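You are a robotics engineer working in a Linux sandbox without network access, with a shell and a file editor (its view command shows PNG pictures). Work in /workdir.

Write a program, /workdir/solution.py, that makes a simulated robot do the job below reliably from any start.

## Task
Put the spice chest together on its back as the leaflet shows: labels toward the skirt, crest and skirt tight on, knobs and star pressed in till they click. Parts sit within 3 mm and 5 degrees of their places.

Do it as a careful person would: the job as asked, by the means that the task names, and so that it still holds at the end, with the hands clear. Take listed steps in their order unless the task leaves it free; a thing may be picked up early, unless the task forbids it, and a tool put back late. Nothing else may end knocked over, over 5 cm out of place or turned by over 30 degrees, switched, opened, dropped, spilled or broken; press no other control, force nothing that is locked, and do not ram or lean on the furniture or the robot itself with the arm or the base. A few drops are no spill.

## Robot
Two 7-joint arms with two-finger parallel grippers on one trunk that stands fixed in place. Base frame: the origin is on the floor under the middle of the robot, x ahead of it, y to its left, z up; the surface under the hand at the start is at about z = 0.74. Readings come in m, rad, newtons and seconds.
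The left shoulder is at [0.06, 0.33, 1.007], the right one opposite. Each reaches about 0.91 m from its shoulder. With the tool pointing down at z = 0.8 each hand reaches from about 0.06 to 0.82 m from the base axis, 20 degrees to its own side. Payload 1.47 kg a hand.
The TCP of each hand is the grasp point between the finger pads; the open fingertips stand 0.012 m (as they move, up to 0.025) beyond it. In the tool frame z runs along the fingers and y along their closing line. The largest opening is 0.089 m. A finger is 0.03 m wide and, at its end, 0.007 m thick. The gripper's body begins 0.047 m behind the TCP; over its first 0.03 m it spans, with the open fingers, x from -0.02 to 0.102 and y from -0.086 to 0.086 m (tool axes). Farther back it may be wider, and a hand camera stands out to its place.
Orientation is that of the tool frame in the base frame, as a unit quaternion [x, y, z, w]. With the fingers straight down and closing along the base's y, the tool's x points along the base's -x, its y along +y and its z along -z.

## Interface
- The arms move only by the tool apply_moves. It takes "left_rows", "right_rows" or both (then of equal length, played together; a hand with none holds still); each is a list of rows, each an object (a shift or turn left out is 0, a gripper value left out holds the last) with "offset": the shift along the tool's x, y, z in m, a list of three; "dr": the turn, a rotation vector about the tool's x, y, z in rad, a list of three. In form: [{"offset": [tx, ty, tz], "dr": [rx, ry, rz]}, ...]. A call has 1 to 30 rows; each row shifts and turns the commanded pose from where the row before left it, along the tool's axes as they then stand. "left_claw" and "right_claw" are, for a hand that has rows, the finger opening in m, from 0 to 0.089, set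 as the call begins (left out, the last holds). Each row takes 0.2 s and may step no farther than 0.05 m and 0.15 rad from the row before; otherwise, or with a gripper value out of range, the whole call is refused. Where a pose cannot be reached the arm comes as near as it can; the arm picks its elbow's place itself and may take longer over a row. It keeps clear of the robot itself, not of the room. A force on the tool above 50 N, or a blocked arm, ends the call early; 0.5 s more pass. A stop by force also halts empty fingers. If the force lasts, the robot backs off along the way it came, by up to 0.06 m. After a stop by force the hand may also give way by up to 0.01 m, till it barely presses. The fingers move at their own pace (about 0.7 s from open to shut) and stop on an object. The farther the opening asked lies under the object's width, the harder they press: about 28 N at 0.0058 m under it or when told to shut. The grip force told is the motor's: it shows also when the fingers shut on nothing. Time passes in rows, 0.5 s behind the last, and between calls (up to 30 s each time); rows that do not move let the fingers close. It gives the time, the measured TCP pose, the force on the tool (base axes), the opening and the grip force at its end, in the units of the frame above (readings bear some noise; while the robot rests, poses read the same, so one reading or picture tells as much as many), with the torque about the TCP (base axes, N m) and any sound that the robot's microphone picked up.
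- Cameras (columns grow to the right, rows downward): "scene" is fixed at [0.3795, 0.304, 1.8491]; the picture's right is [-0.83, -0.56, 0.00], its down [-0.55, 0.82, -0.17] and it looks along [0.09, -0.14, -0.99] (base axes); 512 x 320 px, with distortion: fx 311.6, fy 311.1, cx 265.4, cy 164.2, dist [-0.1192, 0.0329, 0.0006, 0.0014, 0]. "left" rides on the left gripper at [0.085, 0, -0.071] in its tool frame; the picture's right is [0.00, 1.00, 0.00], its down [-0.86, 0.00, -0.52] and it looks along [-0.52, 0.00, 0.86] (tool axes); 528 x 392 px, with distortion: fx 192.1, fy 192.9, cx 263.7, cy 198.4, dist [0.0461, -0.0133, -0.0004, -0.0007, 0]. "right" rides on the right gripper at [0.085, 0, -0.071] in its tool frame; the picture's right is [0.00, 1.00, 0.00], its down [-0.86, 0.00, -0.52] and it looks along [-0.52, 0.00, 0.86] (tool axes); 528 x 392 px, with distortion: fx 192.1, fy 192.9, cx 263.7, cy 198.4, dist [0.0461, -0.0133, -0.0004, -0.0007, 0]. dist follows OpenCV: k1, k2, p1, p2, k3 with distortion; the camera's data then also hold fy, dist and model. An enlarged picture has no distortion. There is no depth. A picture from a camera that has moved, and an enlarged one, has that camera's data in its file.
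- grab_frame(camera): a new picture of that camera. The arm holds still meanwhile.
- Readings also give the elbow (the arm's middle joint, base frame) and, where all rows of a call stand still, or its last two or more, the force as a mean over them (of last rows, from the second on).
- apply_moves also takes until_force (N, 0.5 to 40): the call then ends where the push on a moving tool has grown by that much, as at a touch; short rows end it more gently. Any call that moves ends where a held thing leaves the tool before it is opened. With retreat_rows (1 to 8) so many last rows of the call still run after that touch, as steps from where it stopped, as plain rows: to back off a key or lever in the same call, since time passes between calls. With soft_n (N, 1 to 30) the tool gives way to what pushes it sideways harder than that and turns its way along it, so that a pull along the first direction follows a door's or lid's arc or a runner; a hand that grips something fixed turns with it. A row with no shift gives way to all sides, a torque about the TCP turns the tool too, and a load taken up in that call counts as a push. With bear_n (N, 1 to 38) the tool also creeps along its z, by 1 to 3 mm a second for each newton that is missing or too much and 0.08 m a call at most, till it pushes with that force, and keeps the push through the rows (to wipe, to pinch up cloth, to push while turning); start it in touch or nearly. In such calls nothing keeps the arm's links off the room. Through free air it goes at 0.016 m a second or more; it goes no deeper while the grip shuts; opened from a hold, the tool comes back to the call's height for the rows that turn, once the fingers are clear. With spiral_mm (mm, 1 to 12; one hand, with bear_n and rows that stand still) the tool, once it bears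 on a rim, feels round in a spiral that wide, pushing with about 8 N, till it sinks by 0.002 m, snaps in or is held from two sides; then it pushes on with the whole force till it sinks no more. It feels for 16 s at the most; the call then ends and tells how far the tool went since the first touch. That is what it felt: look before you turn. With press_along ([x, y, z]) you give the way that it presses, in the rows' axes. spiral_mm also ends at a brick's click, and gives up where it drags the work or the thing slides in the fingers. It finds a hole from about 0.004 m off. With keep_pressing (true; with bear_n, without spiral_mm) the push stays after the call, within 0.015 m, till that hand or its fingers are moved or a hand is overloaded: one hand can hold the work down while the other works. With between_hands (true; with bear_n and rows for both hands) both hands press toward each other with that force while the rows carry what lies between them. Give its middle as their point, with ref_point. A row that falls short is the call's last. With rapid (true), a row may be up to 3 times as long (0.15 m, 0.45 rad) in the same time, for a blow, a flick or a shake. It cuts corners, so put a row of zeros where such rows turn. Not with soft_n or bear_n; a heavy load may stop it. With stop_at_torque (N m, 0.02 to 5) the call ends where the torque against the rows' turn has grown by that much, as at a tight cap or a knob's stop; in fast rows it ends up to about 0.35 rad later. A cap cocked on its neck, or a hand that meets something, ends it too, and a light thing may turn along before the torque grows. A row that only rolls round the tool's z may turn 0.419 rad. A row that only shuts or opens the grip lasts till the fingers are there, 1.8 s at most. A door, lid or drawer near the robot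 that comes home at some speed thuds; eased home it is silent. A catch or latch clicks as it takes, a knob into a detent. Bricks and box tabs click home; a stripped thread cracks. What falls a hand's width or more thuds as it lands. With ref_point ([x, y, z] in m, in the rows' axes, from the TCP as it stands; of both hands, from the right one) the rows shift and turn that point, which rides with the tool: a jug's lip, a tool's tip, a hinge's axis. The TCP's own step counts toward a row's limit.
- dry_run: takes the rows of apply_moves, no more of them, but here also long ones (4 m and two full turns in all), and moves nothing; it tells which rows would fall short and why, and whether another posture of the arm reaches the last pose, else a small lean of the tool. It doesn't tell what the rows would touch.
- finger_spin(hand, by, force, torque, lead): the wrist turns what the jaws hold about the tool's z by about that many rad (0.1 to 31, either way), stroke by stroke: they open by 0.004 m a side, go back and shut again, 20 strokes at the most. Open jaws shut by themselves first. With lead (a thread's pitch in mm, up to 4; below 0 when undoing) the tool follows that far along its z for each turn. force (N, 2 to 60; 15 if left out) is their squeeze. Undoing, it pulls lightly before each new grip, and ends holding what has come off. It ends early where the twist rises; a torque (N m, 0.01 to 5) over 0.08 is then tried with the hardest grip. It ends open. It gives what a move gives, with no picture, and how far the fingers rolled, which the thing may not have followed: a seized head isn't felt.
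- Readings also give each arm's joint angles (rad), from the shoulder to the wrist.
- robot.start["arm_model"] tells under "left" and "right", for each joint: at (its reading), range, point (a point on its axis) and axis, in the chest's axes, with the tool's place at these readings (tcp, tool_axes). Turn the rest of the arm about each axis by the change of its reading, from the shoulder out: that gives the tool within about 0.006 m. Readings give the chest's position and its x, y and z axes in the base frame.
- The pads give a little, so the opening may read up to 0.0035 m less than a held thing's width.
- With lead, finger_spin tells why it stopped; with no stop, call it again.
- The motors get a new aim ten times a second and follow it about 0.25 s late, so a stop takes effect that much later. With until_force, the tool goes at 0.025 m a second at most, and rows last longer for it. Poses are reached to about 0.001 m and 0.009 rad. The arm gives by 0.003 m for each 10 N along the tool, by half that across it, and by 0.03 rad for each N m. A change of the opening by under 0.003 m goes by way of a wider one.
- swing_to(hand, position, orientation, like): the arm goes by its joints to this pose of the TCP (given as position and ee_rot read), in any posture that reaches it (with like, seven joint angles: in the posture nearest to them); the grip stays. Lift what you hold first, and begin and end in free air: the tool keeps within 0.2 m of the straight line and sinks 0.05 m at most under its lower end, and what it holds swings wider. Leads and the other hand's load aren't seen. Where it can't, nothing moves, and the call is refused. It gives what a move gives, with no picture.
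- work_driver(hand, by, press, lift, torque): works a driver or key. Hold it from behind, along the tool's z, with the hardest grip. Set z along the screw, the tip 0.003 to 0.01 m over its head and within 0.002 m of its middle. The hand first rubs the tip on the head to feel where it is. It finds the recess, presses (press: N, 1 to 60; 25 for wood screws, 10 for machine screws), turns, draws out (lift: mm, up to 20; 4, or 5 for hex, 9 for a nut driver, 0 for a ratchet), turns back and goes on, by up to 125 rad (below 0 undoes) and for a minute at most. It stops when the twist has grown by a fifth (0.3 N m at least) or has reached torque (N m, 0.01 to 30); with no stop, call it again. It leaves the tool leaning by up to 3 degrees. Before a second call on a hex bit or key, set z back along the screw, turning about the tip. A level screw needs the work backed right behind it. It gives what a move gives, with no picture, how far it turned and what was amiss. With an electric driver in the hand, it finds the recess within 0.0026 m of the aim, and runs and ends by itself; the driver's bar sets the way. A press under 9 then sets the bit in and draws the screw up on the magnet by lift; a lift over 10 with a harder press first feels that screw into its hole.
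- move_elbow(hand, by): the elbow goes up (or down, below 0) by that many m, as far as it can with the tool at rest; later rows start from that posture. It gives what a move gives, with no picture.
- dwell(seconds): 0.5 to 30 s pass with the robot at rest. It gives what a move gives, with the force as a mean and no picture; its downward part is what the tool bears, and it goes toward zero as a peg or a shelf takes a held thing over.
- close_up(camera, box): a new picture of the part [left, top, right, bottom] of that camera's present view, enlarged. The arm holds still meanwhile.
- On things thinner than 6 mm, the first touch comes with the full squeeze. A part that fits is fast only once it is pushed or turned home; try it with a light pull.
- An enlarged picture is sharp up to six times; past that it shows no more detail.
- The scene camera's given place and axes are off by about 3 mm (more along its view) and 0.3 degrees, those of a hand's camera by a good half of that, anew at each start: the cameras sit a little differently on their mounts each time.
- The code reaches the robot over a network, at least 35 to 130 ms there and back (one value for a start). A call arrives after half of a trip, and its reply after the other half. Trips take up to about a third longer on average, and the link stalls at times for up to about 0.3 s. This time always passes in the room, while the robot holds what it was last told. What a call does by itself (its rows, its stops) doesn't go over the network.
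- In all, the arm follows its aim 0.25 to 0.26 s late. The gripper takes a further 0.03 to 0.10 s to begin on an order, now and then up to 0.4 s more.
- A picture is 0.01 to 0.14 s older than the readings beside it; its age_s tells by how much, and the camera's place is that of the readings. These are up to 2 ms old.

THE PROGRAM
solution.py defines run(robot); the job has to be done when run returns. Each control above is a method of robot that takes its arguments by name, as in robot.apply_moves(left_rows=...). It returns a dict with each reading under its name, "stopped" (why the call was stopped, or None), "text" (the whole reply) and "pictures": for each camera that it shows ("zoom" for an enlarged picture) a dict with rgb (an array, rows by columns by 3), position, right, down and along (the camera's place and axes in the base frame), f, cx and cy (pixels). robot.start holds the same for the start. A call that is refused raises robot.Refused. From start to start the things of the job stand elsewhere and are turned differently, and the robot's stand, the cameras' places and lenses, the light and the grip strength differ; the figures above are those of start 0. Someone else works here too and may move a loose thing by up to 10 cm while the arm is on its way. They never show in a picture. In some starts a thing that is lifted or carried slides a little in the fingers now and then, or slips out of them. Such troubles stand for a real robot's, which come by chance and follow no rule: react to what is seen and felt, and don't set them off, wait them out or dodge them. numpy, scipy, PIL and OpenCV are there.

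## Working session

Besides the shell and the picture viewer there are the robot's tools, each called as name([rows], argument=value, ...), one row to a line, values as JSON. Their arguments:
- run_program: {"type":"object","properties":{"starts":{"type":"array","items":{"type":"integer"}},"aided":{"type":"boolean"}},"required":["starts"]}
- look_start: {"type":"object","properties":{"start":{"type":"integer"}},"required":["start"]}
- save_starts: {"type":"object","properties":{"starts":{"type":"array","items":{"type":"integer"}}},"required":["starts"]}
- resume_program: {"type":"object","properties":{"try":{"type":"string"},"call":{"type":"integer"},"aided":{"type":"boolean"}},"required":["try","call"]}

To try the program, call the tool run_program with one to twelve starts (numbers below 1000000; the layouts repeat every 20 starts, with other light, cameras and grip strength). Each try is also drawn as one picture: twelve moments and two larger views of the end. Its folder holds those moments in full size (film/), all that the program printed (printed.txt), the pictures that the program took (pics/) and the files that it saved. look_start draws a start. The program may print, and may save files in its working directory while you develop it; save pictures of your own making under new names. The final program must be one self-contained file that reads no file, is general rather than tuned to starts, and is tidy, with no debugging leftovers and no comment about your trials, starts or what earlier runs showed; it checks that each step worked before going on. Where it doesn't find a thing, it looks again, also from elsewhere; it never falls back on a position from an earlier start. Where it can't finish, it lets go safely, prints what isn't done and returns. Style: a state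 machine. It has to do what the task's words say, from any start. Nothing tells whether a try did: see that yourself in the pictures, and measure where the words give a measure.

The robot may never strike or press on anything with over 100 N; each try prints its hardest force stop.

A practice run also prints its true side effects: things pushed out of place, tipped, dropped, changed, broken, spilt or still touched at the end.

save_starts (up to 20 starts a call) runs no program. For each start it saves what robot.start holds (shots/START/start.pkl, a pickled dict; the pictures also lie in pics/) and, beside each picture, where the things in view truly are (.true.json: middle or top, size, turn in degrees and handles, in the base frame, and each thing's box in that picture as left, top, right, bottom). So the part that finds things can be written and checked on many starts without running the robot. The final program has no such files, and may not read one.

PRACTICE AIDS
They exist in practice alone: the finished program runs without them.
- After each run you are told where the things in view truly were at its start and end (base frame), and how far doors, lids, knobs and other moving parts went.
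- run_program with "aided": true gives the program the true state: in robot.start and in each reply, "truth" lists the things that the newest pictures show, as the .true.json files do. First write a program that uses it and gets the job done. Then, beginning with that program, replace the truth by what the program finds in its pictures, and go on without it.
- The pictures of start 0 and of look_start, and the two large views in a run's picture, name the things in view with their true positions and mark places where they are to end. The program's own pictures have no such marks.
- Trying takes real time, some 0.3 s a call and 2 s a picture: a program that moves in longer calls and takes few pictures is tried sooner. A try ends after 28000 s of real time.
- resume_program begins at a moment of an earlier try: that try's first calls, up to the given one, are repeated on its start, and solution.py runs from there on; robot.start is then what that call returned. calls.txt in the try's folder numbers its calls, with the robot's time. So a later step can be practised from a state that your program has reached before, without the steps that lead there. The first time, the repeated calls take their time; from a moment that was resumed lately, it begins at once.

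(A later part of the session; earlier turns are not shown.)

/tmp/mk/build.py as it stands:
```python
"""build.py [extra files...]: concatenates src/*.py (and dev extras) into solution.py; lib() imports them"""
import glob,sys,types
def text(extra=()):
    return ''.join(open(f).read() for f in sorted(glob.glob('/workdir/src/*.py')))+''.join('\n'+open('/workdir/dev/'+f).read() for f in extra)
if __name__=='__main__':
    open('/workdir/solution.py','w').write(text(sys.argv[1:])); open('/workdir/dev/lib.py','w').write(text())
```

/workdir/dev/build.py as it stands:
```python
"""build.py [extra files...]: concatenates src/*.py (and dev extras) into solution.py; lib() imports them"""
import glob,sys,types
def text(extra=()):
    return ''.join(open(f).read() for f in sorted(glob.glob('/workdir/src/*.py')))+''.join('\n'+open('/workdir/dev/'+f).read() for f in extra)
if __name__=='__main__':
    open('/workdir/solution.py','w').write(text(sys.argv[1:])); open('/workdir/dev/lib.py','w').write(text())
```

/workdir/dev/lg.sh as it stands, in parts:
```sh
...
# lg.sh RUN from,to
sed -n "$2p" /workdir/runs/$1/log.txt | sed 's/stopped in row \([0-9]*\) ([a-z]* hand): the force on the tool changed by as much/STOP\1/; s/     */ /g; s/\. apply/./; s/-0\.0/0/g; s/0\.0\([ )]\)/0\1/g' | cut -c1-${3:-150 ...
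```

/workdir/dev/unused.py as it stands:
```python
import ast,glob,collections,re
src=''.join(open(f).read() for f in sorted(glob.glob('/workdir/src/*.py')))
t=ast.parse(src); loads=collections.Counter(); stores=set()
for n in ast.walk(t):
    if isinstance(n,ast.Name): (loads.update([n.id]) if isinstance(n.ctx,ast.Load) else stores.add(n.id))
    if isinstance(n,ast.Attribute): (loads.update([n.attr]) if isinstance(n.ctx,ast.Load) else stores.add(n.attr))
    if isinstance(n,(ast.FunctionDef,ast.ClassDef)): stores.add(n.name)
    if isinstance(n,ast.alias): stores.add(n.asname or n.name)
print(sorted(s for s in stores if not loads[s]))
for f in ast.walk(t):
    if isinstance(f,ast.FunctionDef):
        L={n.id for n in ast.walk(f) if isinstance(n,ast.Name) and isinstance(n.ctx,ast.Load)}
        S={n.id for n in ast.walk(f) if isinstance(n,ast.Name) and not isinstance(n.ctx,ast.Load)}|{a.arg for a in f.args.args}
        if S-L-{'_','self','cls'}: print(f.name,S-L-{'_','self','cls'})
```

run_program(starts=[203,204,213,214])

```text
start 203: the program ran to its end; ended at 74 s after 37 calls; force stops 0; side effects: none; picture: runs/031_start203/film.png
truly, at the start (base frame, m): black spice chest case middle [0.607, 0.179, 0.771], turned 41.0 degrees; long slotted divider middle [0.704, 0.435, 0.776], turned -90.0 degrees; short slotted divider middle [0.616, 0.435, 0.776], turned -90.0 degrees; short slotted divider middle [0.66, 0.435, 0.776], turned -90.0 degrees; red spice drawer middle [0.723, -0.139, 0.774], turned -148.0 degrees; yellow spice drawer middle [0.82, -0.151, 0.774], turned -147.0 degrees; green spice drawer middle [0.6, -0.01, 0.774], turned 15.0 degrees; blue spice drawer middle [0.507, -0.095, 0.774], turned -90.0 degrees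; cream spice drawer middle [0.621, -0.235, 0.774], turned 144.0 degrees; brown spice drawer middle [0.501, -0.307, 0.774], turned 177.0 degrees; arched crest board middle [0.47, 0.455, 0.748], turned -108.0 degrees; scalloped skirt board middle [0.37, 0.147, 0.748], turned -108.0 degrees; wooden drawer knob middle [0.699, -0.064, 0.754], turned 77.0 degrees; wooden drawer knob middle [0.404, -0.283, 0.754], turned -28.0 degrees; wooden drawer knob middle [0.388, -0.204, 0.754], turned 75.0 degrees; wooden drawer knob middle [0.515, 0.018, 0.754], turned -37.0 degrees
truly, at the end (base frame, m): black spice chest case middle [0.607, 0.179, 0.771], turned 41.0 degrees; long slotted divider middle [0.704, 0.435, 0.776], turned -90.0 degrees; short slotted divider middle [0.616, 0.435, 0.776], turned -90.0 degrees; short slotted divider middle [0.66, 0.435, 0.776], turned -90.0 degrees; red spice drawer middle [0.723, -0.139, 0.774], turned -148.0 degrees; yellow spice drawer middle [0.82, -0.151, 0.774], turned -147.0 degrees; green spice drawer middle [0.6, -0.01, 0.774], turned 15.0 degrees; blue spice drawer middle [0.586, -0.121, 0.774], turned -90.0 degrees; cream spice drawer middle [0.621, -0.235, 0.774], turned 144.0 degrees; brown spice drawer middle [0.501, -0.307, 0.774], turned 177.0 degrees; arched crest board middle [0.47, 0.455, 0.748], turned -108.0 degrees; scalloped skirt board middle [0.37, 0.147, 0.748], turned -108.0 degrees; wooden drawer knob middle [0.699, -0.064, 0.754], turned 77.0 degrees; wooden drawer knob middle [0.404, -0.283, 0.754], turned -28.0 degrees; wooden drawer knob middle [0.388, -0.204, 0.754], turned 75.0 degrees; wooden drawer knob middle [0.515, 0.018, 0.754], turned -37.0 degrees
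Not done: long divider, short divider, short divider, crest, skirt, red drawer, yellow drawer, green drawer, blue drawer, cream drawer, brown drawer, star, knob, knob, knob, knob, knob, knob

start 204: the program ran to its end; ended at 77 s after 36 calls; force stops 0; side effects: none; picture: runs/031_start204/film.png
truly, at the start (base frame, m): black spice chest case middle [0.606, 0.148, 0.771], turned -88.0 degrees; long slotted divider middle [0.754, 0.385, 0.776], turned -90.0 degrees; short slotted divider middle [0.666, 0.385, 0.776], turned -90.0 degrees; short slotted divider middle [0.71, 0.385, 0.776], turned -90.0 degrees; red spice drawer middle [0.691, -0.227, 0.774], turned 12.0 degrees; yellow spice drawer middle [0.593, -0.303, 0.774], turned 127.0 degrees; green spice drawer middle [0.462, 0.15, 0.774], turned -165.0 degrees; blue spice drawer middle [0.753, 0.036, 0.774], turned -99.0 degrees; cream spice drawer middle [0.807, -0.202, 0.774], turned -107.0 degrees; brown spice drawer middle [0.752, -0.101, 0.774], turned -14.0 degrees; arched crest board middle [0.577, 0.394, 0.748], turned -96.0 degrees; scalloped skirt board middle [0.485, 0.376, 0.748], turned -85.0 degrees; wooden drawer knob middle [0.574, -0.098, 0.754], turned -158.0 degrees; wooden drawer knob middle [0.428, -0.298, 0.754], turned -98.0 degrees; wooden drawer knob middle [0.502, -0.043, 0.754], turned 159.0 degrees; wooden drawer knob middle [0.592, -0.018, 0.754], turned 35.0 degrees
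truly, at the end (base frame, m): black spice chest case middle [0.606, 0.148, 0.771], turned -88.0 degrees; long slotted divider middle [0.754, 0.385, 0.776], turned -90.0 degrees; short slotted divider middle [0.666, 0.385, 0.776], turned -90.0 degrees; short slotted divider middle [0.71, 0.385, 0.776], turned -90.0 degrees; red spice drawer middle [0.68, -0.226, 0.774], turned 0.0 degrees; yellow spice drawer middle [0.593, -0.303, 0.774], turned 127.0 degrees; green spice drawer middle [0.462, 0.15, 0.774], turned -165.0 degrees; blue spice drawer middle [0.753, 0.036, 0.774], turned -99.0 degrees; cream spice drawer middle [0.807, -0.202, 0.774], turned -107.0 degrees; brown spice drawer middle [0.752, -0.101, 0.774], turned -14.0 degrees; arched crest board middle [0.577, 0.394, 0.748], turned -96.0 degrees; scalloped skirt board middle [0.485, 0.376, 0.748], turned -85.0 degrees; wooden drawer knob middle [0.574, -0.098, 0.754], turned -158.0 degrees; wooden drawer knob middle [0.428, -0.298, 0.754], turned -98.0 degrees; wooden drawer knob middle [0.502, -0.043, 0.754], turned 159.0 degrees; wooden drawer knob middle [0.592, -0.018, 0.754], turned 35.0 degrees
Not done: long divider, short divider, short divider, crest, skirt, red drawer, yellow drawer, green drawer, blue drawer, cream drawer, brown drawer, star, knob, knob, knob, knob, knob, knob

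start 213: the program ran to its end; ended at 83 s after 38 calls; force stops 0; side effects: none; picture: runs/031_start213/film.png
truly, at the start (base frame, m): black spice chest case middle [0.567, 0.205, 0.771], turned -85.0 degrees; long slotted divider middle [0.704, 0.485, 0.776], turned -90.0 degrees; short slotted divider middle [0.616, 0.485, 0.776], turned -90.0 degrees; short slotted divider middle [0.66, 0.485, 0.776], turned -90.0 degrees; red spice drawer middle [0.875, -0.043, 0.774], turned -18.0 degrees; yellow spice drawer middle [0.599, -0.188, 0.774], turned -120.0 degrees; green spice drawer middle [0.479, 0.038, 0.774], turned 154.0 degrees; blue spice drawer middle [0.432, 0.25, 0.774], turned -95.0 degrees; cream spice drawer middle [0.756, -0.172, 0.774], turned 18.0 degrees; brown spice drawer middle [0.544, -0.047, 0.774], turned -161.0 degrees; arched crest board middle [0.532, 0.491, 0.748], turned -107.0 degrees; scalloped skirt board middle [0.42, 0.479, 0.748], turned 93.0 degrees; wooden drawer knob middle [0.445, 0.109, 0.754], turned 141.0 degrees; wooden drawer knob middle [0.705, 0.153, 0.754], turned -31.0 degrees; wooden drawer knob middle [0.674, -0.109, 0.754], turned 75.0 degrees; wooden drawer knob middle [0.682, 0.015, 0.754], turned -69.0 degrees
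truly, at the end (base frame, m): black spice chest case middle [0.567, 0.205, 0.771], turned -85.0 degrees; long slotted divider middle [0.704, 0.485, 0.776], turned -90.0 degrees; short slotted divider middle [0.616, 0.485, 0.776], turned -90.0 degrees; short slotted divider middle [0.66, 0.485, 0.776], turned -90.0 degrees; red spice drawer middle [0.875, -0.043, 0.774], turned -18.0 degrees; yellow spice drawer middle [0.599, -0.188, 0.774], turned -120.0 degrees; green spice drawer middle [0.479, 0.038, 0.774], turned 154.0 degrees; blue spice drawer middle [0.432, 0.25, 0.774], turned -95.0 degrees; cream spice drawer middle [0.756, -0.172, 0.774], turned 18.0 degrees; brown spice drawer middle [0.578, -0.044, 0.774], turned 135.0 degrees; arched crest board middle [0.532, 0.491, 0.748], turned -107.0 degrees; scalloped skirt board middle [0.42, 0.479, 0.748], turned 93.0 degrees; wooden drawer knob middle [0.445, 0.109, 0.754], turned 141.0 degrees; wooden drawer knob middle [0.705, 0.153, 0.754], turned -31.0 degrees; wooden drawer knob middle [0.674, -0.109, 0.754], turned 75.0 degrees; wooden drawer knob middle [0.682, 0.015, 0.754], turned -69.0 degrees
Not done: long divider, short divider, short divider, crest, skirt, red drawer, yellow drawer, green drawer, blue drawer, cream drawer, brown drawer, star, knob, knob, knob, knob, knob, knob

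start 214: the program ran to its end; ended at 79 s after 37 calls; force stops 0; side effects: none; picture: runs/031_start214/film.png
truly, at the start (base frame, m): black spice chest case middle [0.602, 0.191, 0.771], turned 97.0 degrees; long slotted divider middle [0.704, 0.485, 0.776], turned -90.0 degrees; short slotted divider middle [0.616, 0.485, 0.776], turned -90.0 degrees; short slotted divider middle [0.66, 0.485, 0.776], turned -90.0 degrees; red spice drawer middle [0.744, -0.022, 0.774], turned -178.0 degrees; yellow spice drawer middle [0.579, -0.165, 0.774], turned 1.0 degrees; green spice drawer middle [0.858, -0.165, 0.774], turned 162.0 degrees; blue spice drawer middle [0.484, -0.251, 0.774], turned -28.0 degrees; cream spice drawer middle [0.662, -0.196, 0.774], turned -79.0 degrees; brown spice drawer middle [0.551, -0.086, 0.774], turned -177.0 degrees; arched crest board middle [0.528, 0.46, 0.748], turned 106.0 degrees; scalloped skirt board middle [0.419, 0.499, 0.748], turned 88.0 degrees; wooden drawer knob middle [0.36, -0.089, 0.754], turned -54.0 degrees; wooden drawer knob middle [0.437, 0.234, 0.754], turned -31.0 degrees; wooden drawer knob middle [0.375, -0.241, 0.754], turned 149.0 degrees; wooden drawer knob middle [0.586, -0.223, 0.754], turned -121.0 degrees
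truly, at the end (base frame, m): black spice chest case middle [0.602, 0.191, 0.771], turned 97.0 degrees; long slotted divider middle [0.704, 0.485, 0.776], turned -90.0 degrees; short slotted divider middle [0.616, 0.485, 0.776], turned -90.0 degrees; short slotted divider middle [0.66, 0.485, 0.776], turned -90.0 degrees; red spice drawer middle [0.744, -0.022, 0.774], turned -178.0 degrees; yellow spice drawer middle [0.579, -0.165, 0.774], turned 1.0 degrees; green spice drawer middle [0.858, -0.165, 0.774], turned 162.0 degrees; blue spice drawer middle [0.484, -0.251, 0.774], turned -28.0 degrees; cream spice drawer middle [0.662, -0.196, 0.774], turned -79.0 degrees; brown spice drawer middle [0.539, -0.094, 0.774], turned -180.0 degrees; arched crest board middle [0.528, 0.46, 0.748], turned 106.0 degrees; scalloped skirt board middle [0.419, 0.499, 0.748], turned 88.0 degrees; wooden drawer knob middle [0.36, -0.089, 0.754], turned -54.0 degrees; wooden drawer knob middle [0.437, 0.234, 0.754], turned -31.0 degrees; wooden drawer knob middle [0.375, -0.241, 0.754], turned 149.0 degrees; wooden drawer knob middle [0.586, -0.223, 0.754], turned -121.0 degrees
Not done: long divider, short divider, short divider, crest, skirt, red drawer, yellow drawer, green drawer, blue drawer, cream drawer, brown drawer, star, knob, knob, knob, knob, knob, knob
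```

```bash
cd /workdir; for s in 203 204 213 214; do echo "== $s"; sed -n '/SKEWED/,$p' runs/031_start$s/log.txt | sed 's/stopped in row.*much/stop/' | cut -c1-130; done; python dev/build.py; python dev/unused.py; md5sum solution.py
```

```text
== 203
[  65 c32]     SKEWED
[  65 c32] PLACE blue drawer r tool (560.9 -121.1 810.0 -90.0 18.0) lift 0.00 open 65.00 cost 21.64 table 
[  68 c33]     . apply r 10 stopped in row 10 (right hand): the force on the tool changed by as mu  F (-0.4 -0.8 -0.1) T (-0.2 0.2
[  70 c36]     trk blue drawer v 13 BAD 0.31 -0.08 (0.8 5.5 -0.0 0.0 -0.0 2.7)
[  70 c36]     now blue drawer (585.5 -122.4 740.2 -90.0 2.3)
[  70 c36] END blue drawer (585.5 -122.4 740.2 -90.0 2.3)
[  70 c36] STOP blue drawer
[  74 c37] cpu 18.02 wall 150.70
== 204
[  70 c31]     SKEWED
[  70 c31] PLACE red drawer r tool (679.6 -249.1 810.0 0.0 18.0) lift 0.00 open 65.00 cost 21.64 table 
[  72 c32]     . apply r 10 stopped in row 10 (right hand): the force on the tool changed by as mu  F (1.3 -0.6 0.3) T (-0.2 0.2 0
[  75 c35]     trk red drawer v 13 BAD 0.35 0.13 (0.7 9.3 -0.0 0.0 -0.0 -0.0)
[  75 c35]     now red drawer (680.0 -225.8 739.9 0.4 0.0)
[  75 c35] END red drawer (680.0 -225.8 739.9 0.4 0.0)
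[  75 c35] STOP red drawer
[  77 c36] cpu 20.04 wall 136.49
== 213
[  72 c32]     SKEWED
[  72 c32] CARRY brown drawer
[  75 c33] PLACE brown drawer l tool (560.5 -59.2 809.8 -45.0 18.0) lift 0.00 open 65.00 cost 21.58 table 
[  77 c34]     . apply l 7 stop  F (0.5 -0.2 0.2) T (-0.2 -0.3 -0.1) w 49.30 off (0.6 -0.3 5.0)
[  80 c37]     trk brown drawer v 13 BAD 0.37 0.13 (-1.3 -12.8 -0.0 0.0 0.0 0.3)
[  80 c37]     now brown drawer (578.0 -43.7 739.9 135.0 0.0)
[  80 c37] END brown drawer (578.0 -43.7 739.9 135.0 0.0)
[  80 c37] STOP brown drawer
[  82 c38] cpu 22.00 wall 161.79
== 214
[  70 c32]     SKEWED
[  70 c32] PLACE brown drawer r tool (540.1 -70.9 810.3 180.0 18.0) lift 0.00 open 65.00 cost 21.64 table 
[  72 c33]     . apply r 10 stopped in row 10 (right hand): the force on the tool changed by as mu  F (-0.2 1.0 0.4) T (-0.1 0.4 0
[  75 c36]     trk brown drawer v 13 BAD 0.33 0.17 (0.9 7.9 0.0 0.0 -0.0 0.3)
[  75 c36]     now brown drawer (539.6 -93.3 740.1 179.9 0.0)
[  75 c36] END brown drawer (539.6 -93.3 740.1 179.9 0.0)
[  75 c36] STOP brown drawer
[  79 c37] cpu 18.55 wall 171.23
['_', '__post_init__', 'approach', 'carry', 'choose', 'hand_over', 'inspect', 'nudge', 'press', 'recover']
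c31f941996d12036fe6177a41ef534d9  solution.py
```

run_program(starts=[215,216,217,218,219,220,221,222,223,224,225,226])

```text
start 215: the program ran to its end; ended at 523 s after 256 calls; force stops 0; side effects: none; picture: runs/032_start215/film.png
truly, at the start (base frame, m): black spice chest case middle [0.548, 0.289, 0.771], turned 170.0 degrees; long slotted divider middle [0.754, 0.585, 0.776], turned -90.0 degrees; short slotted divider middle [0.666, 0.585, 0.776], turned -90.0 degrees; short slotted divider middle [0.71, 0.585, 0.776], turned -90.0 degrees; red spice drawer middle [0.656, 0.096, 0.774], turned -22.0 degrees; yellow spice drawer middle [0.728, 0.319, 0.774], turned 76.0 degrees; green spice drawer middle [0.852, 0.004, 0.774], turned -33.0 degrees; blue spice drawer middle [0.758, 0.22, 0.774], turned -99.0 degrees; cream spice drawer middle [0.723, -0.001, 0.774], turned -159.0 degrees; brown spice drawer middle [0.625, -0.023, 0.774], turned 179.0 degrees; arched crest board middle [0.46, 0.572, 0.748], turned -91.0 degrees; scalloped skirt board middle [0.63, 0.435, 0.748], turned 172.0 degrees; wooden drawer knob middle [0.445, 0.162, 0.754], turned -25.0 degrees; wooden drawer knob middle [0.412, 0.081, 0.754], turned -162.0 degrees; wooden drawer knob middle [0.612, -0.078, 0.754], turned 28.0 degrees; wooden drawer knob middle [0.56, 0.148, 0.754], turned -32.0 degrees
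truly, at the end (base frame, m): black spice chest case middle [0.572, 0.265, 0.771], turned -180.0 degrees; long slotted divider middle [0.571, 0.265, 0.774], turned 180.0 degrees; short slotted divider middle [0.603, 0.265, 0.774], turned -90.0 degrees; short slotted divider middle [0.581, 0.516, 0.743], turned 169.0 degrees; red spice drawer middle [0.656, 0.096, 0.774], turned -22.0 degrees; yellow spice drawer middle [0.728, 0.319, 0.774], turned 76.0 degrees; green spice drawer middle [0.852, 0.004, 0.774], turned -33.0 degrees; blue spice drawer middle [0.758, 0.22, 0.774], turned -99.0 degrees; cream spice drawer middle [0.723, -0.001, 0.774], turned -159.0 degrees; brown spice drawer middle [0.625, -0.023, 0.774], turned 179.0 degrees; arched crest board middle [0.462, 0.677, 0.748], turned -91.0 degrees; scalloped skirt board middle [0.704, 0.399, 0.748], turned 154.0 degrees; wooden drawer knob middle [0.445, 0.162, 0.754], turned -25.0 degrees; wooden drawer knob middle [0.412, 0.081, 0.754], turned -162.0 degrees; wooden drawer knob middle [0.612, -0.078, 0.754], turned 28.0 degrees; wooden drawer knob middle [0.56, 0.148, 0.754], turned -32.0 degrees
skirt: the left arm was stopped: stopped in row 1 (left hand): the held thing left the tool; the commanded pose is now the measured one
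skirt: it has slipped out of the fingers
skirt: there is no way to move it as it lies
short divider: it is caught on the rim
short divider: it is caught on the rim
short divider: it is caught on the rim
short divider: the left arm was stopped: stopped in row 22 (left hand): the held thing left the tool; the commanded pose is now the measured one
short divider: it has slipped out of the fingers
short divider: it had to be pushed free
short divider: it had to be pushed free
short divider: it had to be pushed free
short divider: it had to be pushed free
skirt: it had to be pushed free
skirt: it had to be pushed free
skirt: it had to be pushed free
crest: it had to be pushed free
short divider: there is no way to move it
short divider: there is no way to move it
short divider: there is no way to move it
short divider: there is no way to move it
short divider: there is no way to move it
short divider: there is no way to move it
Not done: short divider, crest, skirt, red drawer, yellow drawer, green drawer, blue drawer, cream drawer, brown drawer, star, knob, knob, knob, knob, knob, knob

start 216: the program ran to its end; ended at 737 s after 459 calls; force stops 0; side effects: none; picture: runs/032_start216/film.png
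truly, at the start (base frame, m): black spice chest case middle [0.668, 0.124, 0.771], turned -84.0 degrees; long slotted divider middle [0.754, 0.435, 0.776], turned -90.0 degrees; short slotted divider middle [0.666, 0.435, 0.776], turned -90.0 degrees; short slotted divider middle [0.71, 0.435, 0.776], turned -90.0 degrees; red spice drawer middle [0.671, -0.158, 0.774], turned -51.0 degrees; yellow spice drawer middle [0.615, -0.245, 0.774], turned -90.0 degrees; green spice drawer middle [0.7, -0.066, 0.774], turned -108.0 degrees; blue spice drawer middle [0.51, 0.009, 0.774], turned -2.0 degrees; cream spice drawer middle [0.883, -0.104, 0.774], turned -78.0 degrees; brown spice drawer middle [0.793, -0.176, 0.774], turned -165.0 degrees; arched crest board middle [0.598, 0.367, 0.748], turned -92.0 degrees; scalloped skirt board middle [0.46, 0.378, 0.748], turned -125.0 degrees; wooden drawer knob middle [0.637, -0.053, 0.754], turned -55.0 degrees; wooden drawer knob middle [0.428, -0.174, 0.754], turned -45.0 degrees; wooden drawer knob middle [0.424, 0.056, 0.754], turned -15.0 degrees; wooden drawer knob middle [0.472, 0.072, 0.754], turned -106.0 degrees
truly, at the end (base frame, m): black spice chest case middle [0.617, 0.173, 0.771], turned -164.0 degrees; long slotted divider middle [0.617, 0.173, 0.774], turned -164.0 degrees; short slotted divider middle [0.648, 0.182, 0.774], turned -74.0 degrees; short slotted divider middle [0.587, 0.164, 0.774], turned -74.0 degrees; red spice drawer middle [0.55, 0.182, 0.78], turned 16.0 degrees; yellow spice drawer middle [0.61, 0.199, 0.78], turned 16.0 degrees; green spice drawer middle [0.671, 0.216, 0.78], turned 16.0 degrees; blue spice drawer middle [0.564, 0.13, 0.78], turned 16.0 degrees; cream spice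 drawer middle [0.624, 0.148, 0.78], turned 16.0 degrees; brown spice drawer middle [0.685, 0.165, 0.78], turned 16.0 degrees; arched crest board middle [0.593, 0.258, 0.748], turned 16.0 degrees; scalloped skirt board middle [0.639, 0.098, 0.748], turned -164.0 degrees; wooden drawer knob middle [0.549, 0.186, 0.821], turned 0.0 degrees; wooden drawer knob middle [0.609, 0.203, 0.821], turned -48.0 degrees; wooden drawer knob middle [0.623, 0.152, 0.821], turned -7.0 degrees; wooden drawer knob middle [0.563, 0.134, 0.821], turned -107.0 degrees
The spice chest is put together.

start 217: the program ran to its end; ended at 795 s after 492 calls; force stops 0; side effects: none; picture: runs/032_start217/film.png
truly, at the start (base frame, m): black spice chest case middle [0.418, 0.255, 0.771], turned 3.0 degrees; long slotted divider middle [0.604, 0.485, 0.776], turned -90.0 degrees; short slotted divider middle [0.516, 0.485, 0.776], turned -90.0 degrees; short slotted divider middle [0.56, 0.485, 0.776], turned -90.0 degrees; red spice drawer middle [0.656, -0.091, 0.774], turned 19.0 degrees; yellow spice drawer middle [0.45, -0.183, 0.774], turned 17.0 degrees; green spice drawer middle [0.572, 0.114, 0.774], turned -11.0 degrees; blue spice drawer middle [0.406, 0.102, 0.774], turned 164.0 degrees; cream spice drawer middle [0.564, -0.024, 0.774], turned 8.0 degrees; brown spice drawer middle [0.425, -0.07, 0.774], turned 173.0 degrees; arched crest board middle [0.436, 0.458, 0.748], turned -83.0 degrees; scalloped skirt board middle [0.302, 0.489, 0.748], turned -94.0 degrees; wooden drawer knob middle [0.733, -0.144, 0.754], turned 73.0 degrees; wooden drawer knob middle [0.532, -0.079, 0.754], turned 8.0 degrees; wooden drawer knob middle [0.305,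 -0.261, 0.754], turned -5.0 degrees; wooden drawer knob middle [0.476, 0.009, 0.754], turned -91.0 degrees
truly, at the end (base frame, m): black spice chest case middle [0.453, 0.23, 0.771], turned -31.0 degrees; long slotted divider middle [0.453, 0.23, 0.774], turned -30.0 degrees; short slotted divider middle [0.426, 0.246, 0.774], turned -121.0 degrees; short slotted divider middle [0.48, 0.215, 0.774], turned -121.0 degrees; red spice drawer middle [0.413, 0.285, 0.78], turned -31.0 degrees; yellow spice drawer middle [0.466, 0.253, 0.78], turned -31.0 degrees; green spice drawer middle [0.521, 0.221, 0.78], turned -31.0 degrees; blue spice drawer middle [0.385, 0.24, 0.78], turned -30.0 degrees; cream spice drawer middle [0.44, 0.208, 0.78], turned -30.0 degrees; brown spice drawer middle [0.495, 0.176, 0.78], turned -31.0 degrees; arched crest board middle [0.498, 0.307, 0.748], turned -31.0 degrees; scalloped skirt board middle [0.414, 0.163, 0.748], turned 149.0 degrees; wooden drawer knob middle [0.442, 0.211, 0.821], turned 82.0 degrees; wooden drawer knob middle [0.524, 0.225, 0.821], turned -4.0 degrees; wooden drawer knob middle [0.415, 0.288, 0.821], turned 13.0 degrees; wooden drawer knob middle [0.497, 0.179, 0.821], turned -103.0 degrees
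knob: it is not in its place
The spice chest is put together.

start 218: the program ran to its end; ended at 828 s after 479 calls; force stops 0; side effects: none; picture: runs/032_start218/film.png
truly, at the start (base frame, m): black spice chest case middle [0.648, 0.118, 0.771], turned -9.0 degrees; long slotted divider middle [0.804, 0.435, 0.776], turned -90.0 degrees; short slotted divider middle [0.716, 0.435, 0.776], turned -90.0 degrees; short slotted divider middle [0.76, 0.435, 0.776], turned -90.0 degrees; red spice drawer middle [0.739, -0.166, 0.774], turned -86.0 degrees; yellow spice drawer middle [0.639, -0.258, 0.774], turned 75.0 degrees; green spice drawer middle [0.765, -0.024, 0.774], turned -73.0 degrees; blue spice drawer middle [0.664, -0.046, 0.774], turned -81.0 degrees; cream spice drawer middle [0.9, -0.235, 0.774], turned 143.0 degrees; brown spice drawer middle [0.649, -0.161, 0.774], turned -16.0 degrees; arched crest board middle [0.586, 0.342, 0.748], turned 97.0 degrees; scalloped skirt board middle [0.497, 0.542, 0.748], turned 93.0 degrees; wooden drawer knob middle [0.519, -0.027, 0.754], turned -66.0 degrees; wooden drawer knob middle [0.49, 0.206, 0.754], turned 13.0 degrees; wooden drawer knob middle [0.595, -0.007, 0.754], turned -150.0 degrees; wooden drawer knob middle [0.596, -0.059, 0.754], turned 130.0 degrees
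truly, at the end (base frame, m): black spice chest case middle [0.619, 0.217, 0.771], turned -15.0 degrees; long slotted divider middle [0.618, 0.217, 0.774], turned 165.0 degrees; short slotted divider middle [0.649, 0.209, 0.774], turned -106.0 degrees; short slotted divider middle [0.588, 0.225, 0.774], turned -105.0 degrees; red spice drawer middle [0.672, 0.175, 0.78], turned 164.0 degrees; yellow spice drawer middle [0.611, 0.191, 0.78], turned 165.0 degrees; green spice drawer middle [0.551, 0.209, 0.78], turned 165.0 degrees; blue spice drawer middle [0.686, 0.225, 0.78], turned 165.0 degrees; cream spice drawer middle [0.626, 0.243, 0.78], turned 165.0 degrees; brown spice drawer middle [0.566, 0.259, 0.78], turned 165.0 degrees; arched crest board middle [0.595, 0.132, 0.748], turned 165.0 degrees; scalloped skirt board middle [0.64, 0.293, 0.748], turned -15.0 degrees; wooden drawer knob middle [0.564, 0.256, 0.821], turned -76.0 degrees; wooden drawer knob middle [0.549, 0.205, 0.821], turned 18.0 degrees; wooden drawer knob middle [0.671, 0.171, 0.821], turned -176.0 degrees; wooden drawer knob middle [0.685, 0.221, 0.821], turned 119.0 degrees
knob: it is not where it was
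The spice chest is put together.

start 219: the program ran to its end; ended at 970 s after 549 calls; force stops 0; side effects: none; picture: runs/032_start219/film.png
truly, at the start (base frame, m): black spice chest case middle [0.537, 0.18, 0.771], turned -87.0 degrees; long slotted divider middle [0.704, 0.485, 0.776], turned -90.0 degrees; short slotted divider middle [0.616, 0.485, 0.776], turned -90.0 degrees; short slotted divider middle [0.66, 0.485, 0.776], turned -90.0 degrees; red spice drawer middle [0.672, 0.065, 0.774], turned -56.0 degrees; yellow spice drawer middle [0.514, -0.214, 0.774], turned -179.0 degrees; green spice drawer middle [0.775, -0.096, 0.774], turned -156.0 degrees; blue spice drawer middle [0.741, -0.198, 0.774], turned -116.0 degrees; cream spice drawer middle [0.639, -0.206, 0.774], turned 84.0 degrees; brown spice drawer middle [0.604, -0.067, 0.774], turned 150.0 degrees; arched crest board middle [0.445, 0.557, 0.748], turned -87.0 degrees; scalloped skirt board middle [0.407, 0.307, 0.748], turned -100.0 degrees; wooden drawer knob middle [0.575, 0.039, 0.754], turned -140.0 degrees; wooden drawer knob middle [0.41, -0.238, 0.754], turned 4.0 degrees; wooden drawer knob middle [0.437, 0.042, 0.754], turned 158.0 degrees; wooden drawer knob middle [0.726, -0.002, 0.754], turned 85.0 degrees
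truly, at the end (base frame, m): black spice chest case middle [0.626, 0.252, 0.771], turned -44.0 degrees; long slotted divider middle [0.626, 0.252, 0.774], turned -44.0 degrees; short slotted divider middle [0.603, 0.274, 0.774], turned -134.0 degrees; short slotted divider middle [0.649, 0.23, 0.774], turned -134.0 degrees; red spice drawer middle [0.653, 0.189, 0.78], turned 136.0 degrees; yellow spice drawer middle [0.608, 0.233, 0.78], turned 136.0 degrees; green spice drawer middle [0.563, 0.277, 0.78], turned 136.0 degrees; blue spice drawer middle [0.69, 0.227, 0.78], turned 136.0 degrees; cream spice drawer middle [0.644, 0.271, 0.78], turned 136.0 degrees; brown spice drawer middle [0.599, 0.315, 0.78], turned 137.0 degrees; arched crest board middle [0.564, 0.189, 0.748], turned 136.0 degrees; scalloped skirt board middle [0.68, 0.309, 0.748], turned -44.0 degrees; wooden drawer knob middle [0.605, 0.23, 0.821], turned -151.0 degrees; wooden drawer knob middle [0.596, 0.312, 0.821], turned -10.0 degrees; wooden drawer knob middle [0.56, 0.274, 0.821], turned 169.0 degrees; wooden drawer knob middle [0.65, 0.186, 0.821], turned 81.0 degrees
cream drawer: the left arm was stopped: stopped in row 4 (left hand): the held thing left the tool; the commanded pose is now the measured one
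cream drawer: it has slipped out of the fingers
knob: it met something on the way down
knob: it did not stay where it was put
knob: it met something on the way down
The spice chest is put together.

start 220: the program ran to its end; ended at 688 s after 424 calls; force stops 0; side effects: none; picture: runs/032_start220/film.png
truly, at the start (base frame, m): black spice chest case middle [0.523, 0.215, 0.771], turned 22.0 degrees; long slotted divider middle [0.704, 0.485, 0.776], turned -90.0 degrees; short slotted divider middle [0.616, 0.485, 0.776], turned -90.0 degrees; short slotted divider middle [0.66, 0.485, 0.776], turned -90.0 degrees; red spice drawer middle [0.624, 0.024, 0.774], turned 3.0 degrees; yellow spice drawer middle [0.672, -0.124, 0.774], turned -142.0 degrees; green spice drawer middle [0.855, -0.059, 0.774], turned -87.0 degrees; blue spice drawer middle [0.738, 0.112, 0.774], turned 154.0 degrees; cream spice drawer middle [0.743, 0.022, 0.774], turned 71.0 degrees; brown spice drawer middle [0.57, -0.132, 0.774], turned 101.0 degrees; arched crest board middle [0.518, 0.461, 0.748], turned -79.0 degrees; scalloped skirt board middle [0.405, 0.467, 0.748], turned 95.0 degrees; wooden drawer knob middle [0.52, -0.181, 0.754], turned -78.0 degrees; wooden drawer knob middle [0.366, 0.005, 0.754], turned -115.0 degrees; wooden drawer knob middle [0.62, -0.047, 0.754], turned 170.0 degrees; wooden drawer knob middle [0.43, 0.08, 0.754], turned 111.0 degrees
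truly, at the end (base frame, m): black spice chest case middle [0.506, 0.217, 0.771], turned 91.0 degrees; long slotted divider middle [0.506, 0.217, 0.774], turned -89.0 degrees; short slotted divider middle [0.505, 0.248, 0.774], turned -179.0 degrees; short slotted divider middle [0.506, 0.185, 0.774], turned -179.0 degrees; red spice drawer middle [0.531, 0.281, 0.78], turned -89.0 degrees; yellow spice drawer middle [0.532, 0.218, 0.78], turned -89.0 degrees; green spice drawer middle [0.533, 0.154, 0.78], turned -90.0 degrees; blue spice drawer middle [0.478, 0.28, 0.78], turned -89.0 degrees; cream spice drawer middle [0.479, 0.216, 0.78], turned -90.0 degrees; brown spice drawer middle [0.481, 0.153, 0.78], turned -89.0 degrees; arched crest board middle [0.594, 0.217, 0.748], turned -89.0 degrees; scalloped skirt board middle [0.427, 0.216, 0.748], turned 91.0 degrees; wooden drawer knob middle [0.482, 0.28, 0.821], turned -122.0 degrees; wooden drawer knob middle [0.483, 0.216, 0.821], turned -118.0 degrees; wooden drawer knob middle [0.535, 0.281, 0.821], turned -178.0 degrees; wooden drawer knob middle [0.485, 0.153, 0.821], turned 102.0 degrees
The spice chest is put together.

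start 221: the program ran to its end; ended at 639 s after 423 calls; force stops 0; side effects: none; picture: runs/032_start221/film.png
truly, at the start (base frame, m): black spice chest case middle [0.615, 0.235, 0.771], turned -90.0 degrees; long slotted divider middle [0.754, 0.535, 0.776], turned -90.0 degrees; short slotted divider middle [0.666, 0.535, 0.776], turned -90.0 degrees; short slotted divider middle [0.71, 0.535, 0.776], turned -90.0 degrees; red spice drawer middle [0.746, 0.2, 0.774], turned 133.0 degrees; yellow spice drawer middle [0.568, -0.144, 0.774], turned -63.0 degrees; green spice drawer middle [0.68, -0.011, 0.774], turned 93.0 degrees; blue spice drawer middle [0.474, 0.1, 0.774], turned 96.0 degrees; cream spice drawer middle [0.771, -0.04, 0.774], turned 85.0 degrees; brown spice drawer middle [0.592, -0.016, 0.774], turned -144.0 degrees; arched crest board middle [0.552, 0.502, 0.748], turned 97.0 degrees; scalloped skirt board middle [0.448, 0.511, 0.748], turned 83.0 degrees; wooden drawer knob middle [0.745, -0.106, 0.754], turned -44.0 degrees; wooden drawer knob middle [0.474, 0.209, 0.754], turned 155.0 degrees; wooden drawer knob middle [0.799, 0.094, 0.754], turned 77.0 degrees; wooden drawer knob middle [0.753, -0.158, 0.754], turned -69.0 degrees
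truly, at the end (base frame, m): black spice chest case middle [0.636, 0.309, 0.771], turned -165.0 degrees; long slotted divider middle [0.637, 0.309, 0.774], turned -165.0 degrees; short slotted divider middle [0.667, 0.318, 0.774], turned -75.0 degrees; short slotted divider middle [0.606, 0.301, 0.774], turned -75.0 degrees; red spice drawer middle [0.704, 0.299, 0.78], turned -165.0 degrees; yellow spice drawer middle [0.644, 0.284, 0.78], turned -165.0 degrees; green spice drawer middle [0.583, 0.267, 0.78], turned -165.0 degrees; blue spice drawer middle [0.691, 0.351, 0.78], turned -165.0 degrees; cream spice drawer middle [0.63, 0.335, 0.78], turned -165.0 degrees; brown spice drawer middle [0.569, 0.319, 0.78], turned -165.0 degrees; arched crest board middle [0.659, 0.224, 0.748], turned -165.0 degrees; scalloped skirt board middle [0.616, 0.385, 0.748], turned 15.0 degrees; wooden drawer knob middle [0.645, 0.28, 0.821], turned -30.0 degrees; wooden drawer knob middle [0.584, 0.264, 0.821], turned 164.0 degrees; wooden drawer knob middle [0.705, 0.296, 0.821], turned 87.0 degrees; wooden drawer knob middle [0.631, 0.331, 0.821], turned -79.0 degrees
The spice chest is put together.

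start 222: the program ran to its end; ended at 1535 s after 627 calls; force stops 0; side effects: none; picture: runs/032_start222/film.png
truly, at the start (base frame, m): black spice chest case middle [0.497, 0.199, 0.771], turned 170.0 degrees; long slotted divider middle [0.704, 0.485, 0.776], turned -90.0 degrees; short slotted divider middle [0.616, 0.485, 0.776], turned -90.0 degrees; short slotted divider middle [0.66, 0.485, 0.776], turned -90.0 degrees; red spice drawer middle [0.681, 0.084, 0.774], turned 77.0 degrees; yellow spice drawer middle [0.578, -0.256, 0.774], turned 91.0 degrees; green spice drawer middle [0.699, 0.201, 0.774], turned 84.0 degrees; blue spice drawer middle [0.508, 0.059, 0.774], turned 63.0 degrees; cream spice drawer middle [0.846, -0.16, 0.774], turned -180.0 degrees; brown spice drawer middle [0.583, -0.03, 0.774], turned 91.0 degrees; arched crest board middle [0.519, 0.486, 0.748], turned -96.0 degrees; scalloped skirt board middle [0.418, 0.502, 0.748], turned -97.0 degrees; wooden drawer knob middle [0.69, -0.189, 0.754], turned 18.0 degrees; wooden drawer knob middle [0.367, -0.092, 0.754], turned -92.0 degrees; wooden drawer knob middle [0.547, -0.089, 0.754], turned -74.0 degrees; wooden drawer knob middle [0.393, 0.079, 0.748], turned -150.0 degrees
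truly, at the end (base frame, m): black spice chest case middle [0.47, 0.255, 0.771], turned 80.0 degrees; long slotted divider middle [0.47, 0.255, 0.774], turned -100.0 degrees; short slotted divider middle [0.475, 0.287, 0.774], turned -10.0 degrees; short slotted divider middle [0.464, 0.224, 0.774], turned 170.0 degrees; red spice drawer middle [0.507, 0.313, 0.78], turned -100.0 degrees; yellow spice drawer middle [0.497, 0.251, 0.78], turned -100.0 degrees; green spice drawer middle [0.485, 0.188, 0.78], turned -99.0 degrees; blue spice drawer middle [0.454, 0.322, 0.78], turned -100.0 degrees; cream spice drawer middle [0.515, 0.22, 0.838], turned -98.0 degrees; brown spice drawer middle [0.433, 0.197, 0.78], turned -100.0 degrees; arched crest board middle [0.596, 0.242, 0.748], turned -87.0 degrees; scalloped skirt board middle [0.393, 0.269, 0.748], turned 80.0 degrees; wooden drawer knob middle [0.367, -0.092, 0.754], turned -92.0 degrees; wooden drawer knob middle [0.547, -0.089, 0.754], turned -74.0 degrees; wooden drawer knob middle [0.393, 0.079, 0.748], turned -150.0 degrees; wooden drawer knob middle [0.598, 0.081, 0.754], turned 146.0 degrees
green drawer: it is not where it was
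cream drawer: the right arm was stopped: stopped in row 22 (right hand): the held thing left the tool; the commanded pose is now the measured one
cream drawer: it has slipped out of the fingers
table: the case or the long divider is not to be seen
table: the case or the long divider is not to be seen
table: the case or the long divider is not to be seen
table: the case or the long divider is not to be seen
table: the case or the long divider is not to be seen
table: the case or the long divider is not to be seen
table: the case or the long divider is not to be seen
table: the case or the long divider is not to be seen
table: the case or the long divider is not to be seen
table: the case or the long divider is not to be seen
table: the case or the long divider is not to be seen
table: the case or the long divider is not to be seen
table: the case or the long divider is not to be seen
table: the case or the long divider is not to be seen
table: the case or the long divider is not to be seen
Not done: cream drawer, star, knob, knob, knob, knob, knob, knob

start 223: the program ran to its end; ended at 786 s after 475 calls; force stops 0; side effects: none; picture: runs/032_start223/film.png
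truly, at the start (base frame, m): black spice chest case middle [0.607, 0.179, 0.771], turned 41.0 degrees; long slotted divider middle [0.704, 0.435, 0.776], turned -90.0 degrees; short slotted divider middle [0.616, 0.435, 0.776], turned -90.0 degrees; short slotted divider middle [0.66, 0.435, 0.776], turned -90.0 degrees; red spice drawer middle [0.723, -0.139, 0.774], turned -148.0 degrees; yellow spice drawer middle [0.82, -0.151, 0.774], turned -147.0 degrees; green spice drawer middle [0.6, -0.01, 0.774], turned 15.0 degrees; blue spice drawer middle [0.507, -0.095, 0.774], turned -90.0 degrees; cream spice drawer middle [0.621, -0.235, 0.774], turned 144.0 degrees; brown spice drawer middle [0.501, -0.307, 0.774], turned 177.0 degrees; arched crest board middle [0.47, 0.455, 0.748], turned -108.0 degrees; scalloped skirt board middle [0.37, 0.147, 0.748], turned -108.0 degrees; wooden drawer knob middle [0.699, -0.064, 0.754], turned 77.0 degrees; wooden drawer knob middle [0.404, -0.283, 0.754], turned -28.0 degrees; wooden drawer knob middle [0.388, -0.204, 0.754], turned 75.0 degrees; wooden drawer knob middle [0.515, 0.018, 0.754], turned -37.0 degrees
truly, at the end (base frame, m): black spice chest case middle [0.498, 0.153, 0.771], turned 90.0 degrees; long slotted divider middle [0.498, 0.153, 0.774], turned -90.0 degrees; short slotted divider middle [0.497, 0.184, 0.774], turned -180.0 degrees; short slotted divider middle [0.498, 0.121, 0.774], turned -180.0 degrees; red spice drawer middle [0.524, 0.216, 0.78], turned -90.0 degrees; yellow spice drawer middle [0.524, 0.153, 0.78], turned -89.0 degrees; green spice drawer middle [0.525, 0.09, 0.78], turned -90.0 degrees; blue spice drawer middle [0.471, 0.215, 0.78], turned -90.0 degrees; cream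 spice drawer middle [0.471, 0.152, 0.78], turned -90.0 degrees; brown spice drawer middle [0.471, 0.089, 0.78], turned -90.0 degrees; arched crest board middle [0.586, 0.153, 0.748], turned -90.0 degrees; scalloped skirt board middle [0.419, 0.152, 0.748], turned 90.0 degrees; wooden drawer knob middle [0.475, 0.089, 0.821], turned 91.0 degrees; wooden drawer knob middle [0.475, 0.215, 0.821], turned 66.0 degrees; wooden drawer knob middle [0.528, 0.216, 0.821], turned 86.0 degrees; wooden drawer knob middle [0.529, 0.09, 0.821], turned -42.0 degrees
blue drawer: the left arm was stopped: stopped in row 3 (left hand): the held thing left the tool; the commanded pose is now the measured one
blue drawer: it has slipped out of the fingers
knob: it is not to be seen
The spice chest is put together.

start 224: the program ran to its end; ended at 1654 s after 867 calls; force stops 0; side effects: spice knob on the floor; picture: runs/032_start224/film.png
truly, at the start (base frame, m): black spice chest case middle [0.606, 0.148, 0.771], turned -88.0 degrees; long slotted divider middle [0.754, 0.385, 0.776], turned -90.0 degrees; short slotted divider middle [0.666, 0.385, 0.776], turned -90.0 degrees; short slotted divider middle [0.71, 0.385, 0.776], turned -90.0 degrees; red spice drawer middle [0.691, -0.227, 0.774], turned 12.0 degrees; yellow spice drawer middle [0.593, -0.303, 0.774], turned 127.0 degrees; green spice drawer middle [0.462, 0.15, 0.774], turned -165.0 degrees; blue spice drawer middle [0.753, 0.036, 0.774], turned -99.0 degrees; cream spice drawer middle [0.807, -0.202, 0.774], turned -107.0 degrees; brown spice drawer middle [0.752, -0.101, 0.774], turned -14.0 degrees; arched crest board middle [0.577, 0.394, 0.748], turned -96.0 degrees;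 scalloped skirt board middle [0.485, 0.376, 0.748], turned -85.0 degrees; wooden drawer knob middle [0.574, -0.098, 0.754], turned -158.0 degrees; wooden drawer knob middle [0.428, -0.298, 0.754], turned -98.0 degrees; wooden drawer knob middle [0.502, -0.043, 0.754], turned 159.0 degrees; wooden drawer knob middle [0.592, -0.018, 0.754], turned 35.0 degrees
truly, at the end (base frame, m): black spice chest case middle [0.539, 0.156, 0.771], turned 0.0 degrees; long slotted divider middle [0.539, 0.156, 0.774], turned 0.0 degrees; short slotted divider middle [0.507, 0.156, 0.774], turned -90.0 degrees; red spice drawer middle [0.476, 0.182, 0.78], turned 0.0 degrees; yellow spice drawer middle [0.539, 0.182, 0.78], turned 0.0 degrees; green spice drawer middle [0.603, 0.182, 0.78], turned 0.0 degrees; blue spice drawer middle [0.476, 0.129, 0.78], turned 0.0 degrees; cream spice drawer middle [0.54, 0.129, 0.78], turned 0.0 degrees; brown spice drawer middle [0.602, 0.129, 0.78], turned 0.0 degrees; arched crest board middle [0.539, 0.245, 0.748], turned 0.0 degrees; scalloped skirt board middle [0.539, 0.077, 0.748], turned 180.0 degrees; wooden drawer knob middle [0.54, 0.133, 0.821], turned -145.0 degrees; wooden drawer knob middle [0.476, 0.133, 0.821], turned 157.0 degrees; wooden drawer knob middle [0.602, 0.133, 0.821], turned 44.0 degrees; wooden drawer knob middle [0.476, 0.186, 0.821], turned 80.0 degrees; wooden drawer knob middle [0.539, 0.186, 0.821], turned -57.0 degrees
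blue drawer: the left arm was stopped: stopped in row 4 (left hand): the held thing left the tool; the commanded pose is now the measured one
blue drawer: it has slipped out of the fingers
blue drawer: the plan keeps changing
blue drawer: the plan keeps changing
blue drawer: it is not where it was
blue drawer: the left arm was stopped: stopped in row 3 (left hand): the held thing left the tool; the commanded pose is now the measured one
blue drawer: it has slipped out of the fingers
knob: it is not in its place
knob: it is not to be seen
knob: it is not to be seen
knob: it is not to be seen
knob: it is not to be seen
knob: it is not to be seen
knob: it is not to be seen
knob: it is not to be seen
knob: it is not to be seen
knob: it is not to be seen
knob: it is not to be seen
knob: it is not to be seen
knob: it is not to be seen
knob: it is not to be seen
knob: it is not to be seen
Not done: knob

start 225: the program ran to its end; ended at 736 s after 441 calls; force stops 0; side effects: none; picture: runs/032_start225/film.png
truly, at the start (base frame, m): black spice chest case middle [0.634, 0.19, 0.771], turned -91.0 degrees; long slotted divider middle [0.754, 0.485, 0.776], turned -90.0 degrees; short slotted divider middle [0.666, 0.485, 0.776], turned -90.0 degrees; short slotted divider middle [0.71, 0.485, 0.776], turned -90.0 degrees; red spice drawer middle [0.881, -0.086, 0.774], turned -41.0 degrees; yellow spice drawer middle [0.557, -0.225, 0.774], turned 88.0 degrees; green spice drawer middle [0.688, 0.013, 0.774], turned 102.0 degrees; blue spice drawer middle [0.608, -0.013, 0.774], turned -91.0 degrees; cream spice drawer middle [0.885, -0.181, 0.774], turned -121.0 degrees; brown spice drawer middle [0.577, -0.11, 0.774], turned -4.0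 degrees; arched crest board middle [0.566, 0.469, 0.748], turned -85.0 degrees; scalloped skirt board middle [0.465, 0.537, 0.748], turned -101.0 degrees; wooden drawer knob middle [0.445, 0.156, 0.754], turned 31.0 degrees; wooden drawer knob middle [0.747, -0.042, 0.754], turned 176.0 degrees; wooden drawer knob middle [0.526, 0.048, 0.754], turned -79.0 degrees; wooden drawer knob middle [0.668, -0.084, 0.754], turned 49.0 degrees
truly, at the end (base frame, m): black spice chest case middle [0.557, 0.26, 0.771], turned -165.0 degrees; long slotted divider middle [0.557, 0.26, 0.774], turned -166.0 degrees; short slotted divider middle [0.588, 0.268, 0.774], turned -75.0 degrees; short slotted divider middle [0.526, 0.252, 0.774], turned -75.0 degrees; red spice drawer middle [0.489, 0.27, 0.78], turned 15.0 degrees; yellow spice drawer middle [0.551, 0.286, 0.78], turned 15.0 degrees; green spice drawer middle [0.612, 0.301, 0.78], turned 14.0 degrees; blue spice drawer middle [0.502, 0.218, 0.78], turned 14.0 degrees; cream spice drawer middle [0.563, 0.234, 0.78], turned 14.0 degrees; brown spice drawer middle [0.625, 0.25, 0.78], turned 15.0 degrees; arched crest board middle [0.534, 0.345, 0.748], turned 15.0 degrees; scalloped skirt board middle [0.576, 0.184, 0.748], turned -165.0 degrees; wooden drawer knob middle [0.501, 0.222, 0.821], turned 21.0 degrees; wooden drawer knob middle [0.624, 0.254, 0.821], turned 48.0 degrees; wooden drawer knob middle [0.488, 0.274, 0.821], turned -161.0 degrees; wooden drawer knob middle [0.562, 0.238, 0.821], turned -94.0 degrees
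The spice chest is put together.

start 226: the program ran to its end; ended at 703 s after 460 calls; force stops 0; side effects: none; picture: runs/032_start226/film.png
truly, at the start (base frame, m): black spice chest case middle [0.598, 0.279, 0.771], turned -175.0 degrees; long slotted divider middle [0.704, 0.535, 0.776], turned -90.0 degrees; short slotted divider middle [0.616, 0.535, 0.776], turned -90.0 degrees; short slotted divider middle [0.66, 0.535, 0.776], turned -90.0 degrees; red spice drawer middle [0.622, 0.125, 0.774], turned -125.0 degrees; yellow spice drawer middle [0.774, -0.116, 0.774], turned 14.0 degrees; green spice drawer middle [0.406, 0.229, 0.774], turned 84.0 degrees; blue spice drawer middle [0.633, 0.039, 0.774], turned 14.0 degrees; cream spice drawer middle [0.495, -0.204, 0.774], turned -84.0 degrees; brown spice drawer middle [0.654, -0.131, 0.774], turned -63.0 degrees; arched crest board middle [0.496, 0.512, 0.748], turned -89.0 degrees; scalloped skirt board middle [0.406, 0.604, 0.748], turned -86.0 degrees; wooden drawer knob middle [0.742, 0.194, 0.754], turned -128.0 degrees; wooden drawer knob middle [0.798, 0.049, 0.754], turned -20.0 degrees; wooden drawer knob middle [0.552, -0.121, 0.75], turned 120.0 degrees; wooden drawer knob middle [0.367, -0.071, 0.754], turned 114.0 degrees
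truly, at the end (base frame, m): black spice chest case middle [0.601, 0.28, 0.771], turned -174.0 degrees; long slotted divider middle [0.601, 0.28, 0.774], turned -174.0 degrees; short slotted divider middle [0.632, 0.283, 0.774], turned -84.0 degrees; short slotted divider middle [0.569, 0.277, 0.774], turned -84.0 degrees; red spice drawer middle [0.536, 0.301, 0.78], turned 6.0 degrees; yellow spice drawer middle [0.599, 0.307, 0.78], turned 6.0 degrees; green spice drawer middle [0.662, 0.312, 0.78], turned 6.0 degrees; blue spice drawer middle [0.541, 0.247, 0.78], turned 6.0 degrees; cream spice drawer middle [0.604, 0.253, 0.78], turned 6.0 degrees; brown spice drawer middle [0.666, 0.26, 0.78], turned 6.0 degrees; arched crest board middle [0.592, 0.368, 0.748], turned 6.0 degrees; scalloped skirt board middle [0.608, 0.202, 0.748], turned -174.0 degrees; wooden drawer knob middle [0.665, 0.264, 0.821], turned -115.0 degrees; wooden drawer knob middle [0.604, 0.257, 0.821], turned -33.0 degrees; wooden drawer knob middle [0.598, 0.311, 0.821], turned -150.0 degrees; wooden drawer knob middle [0.661, 0.316, 0.821], turned 138.0 degrees
The spice chest is put together.
```

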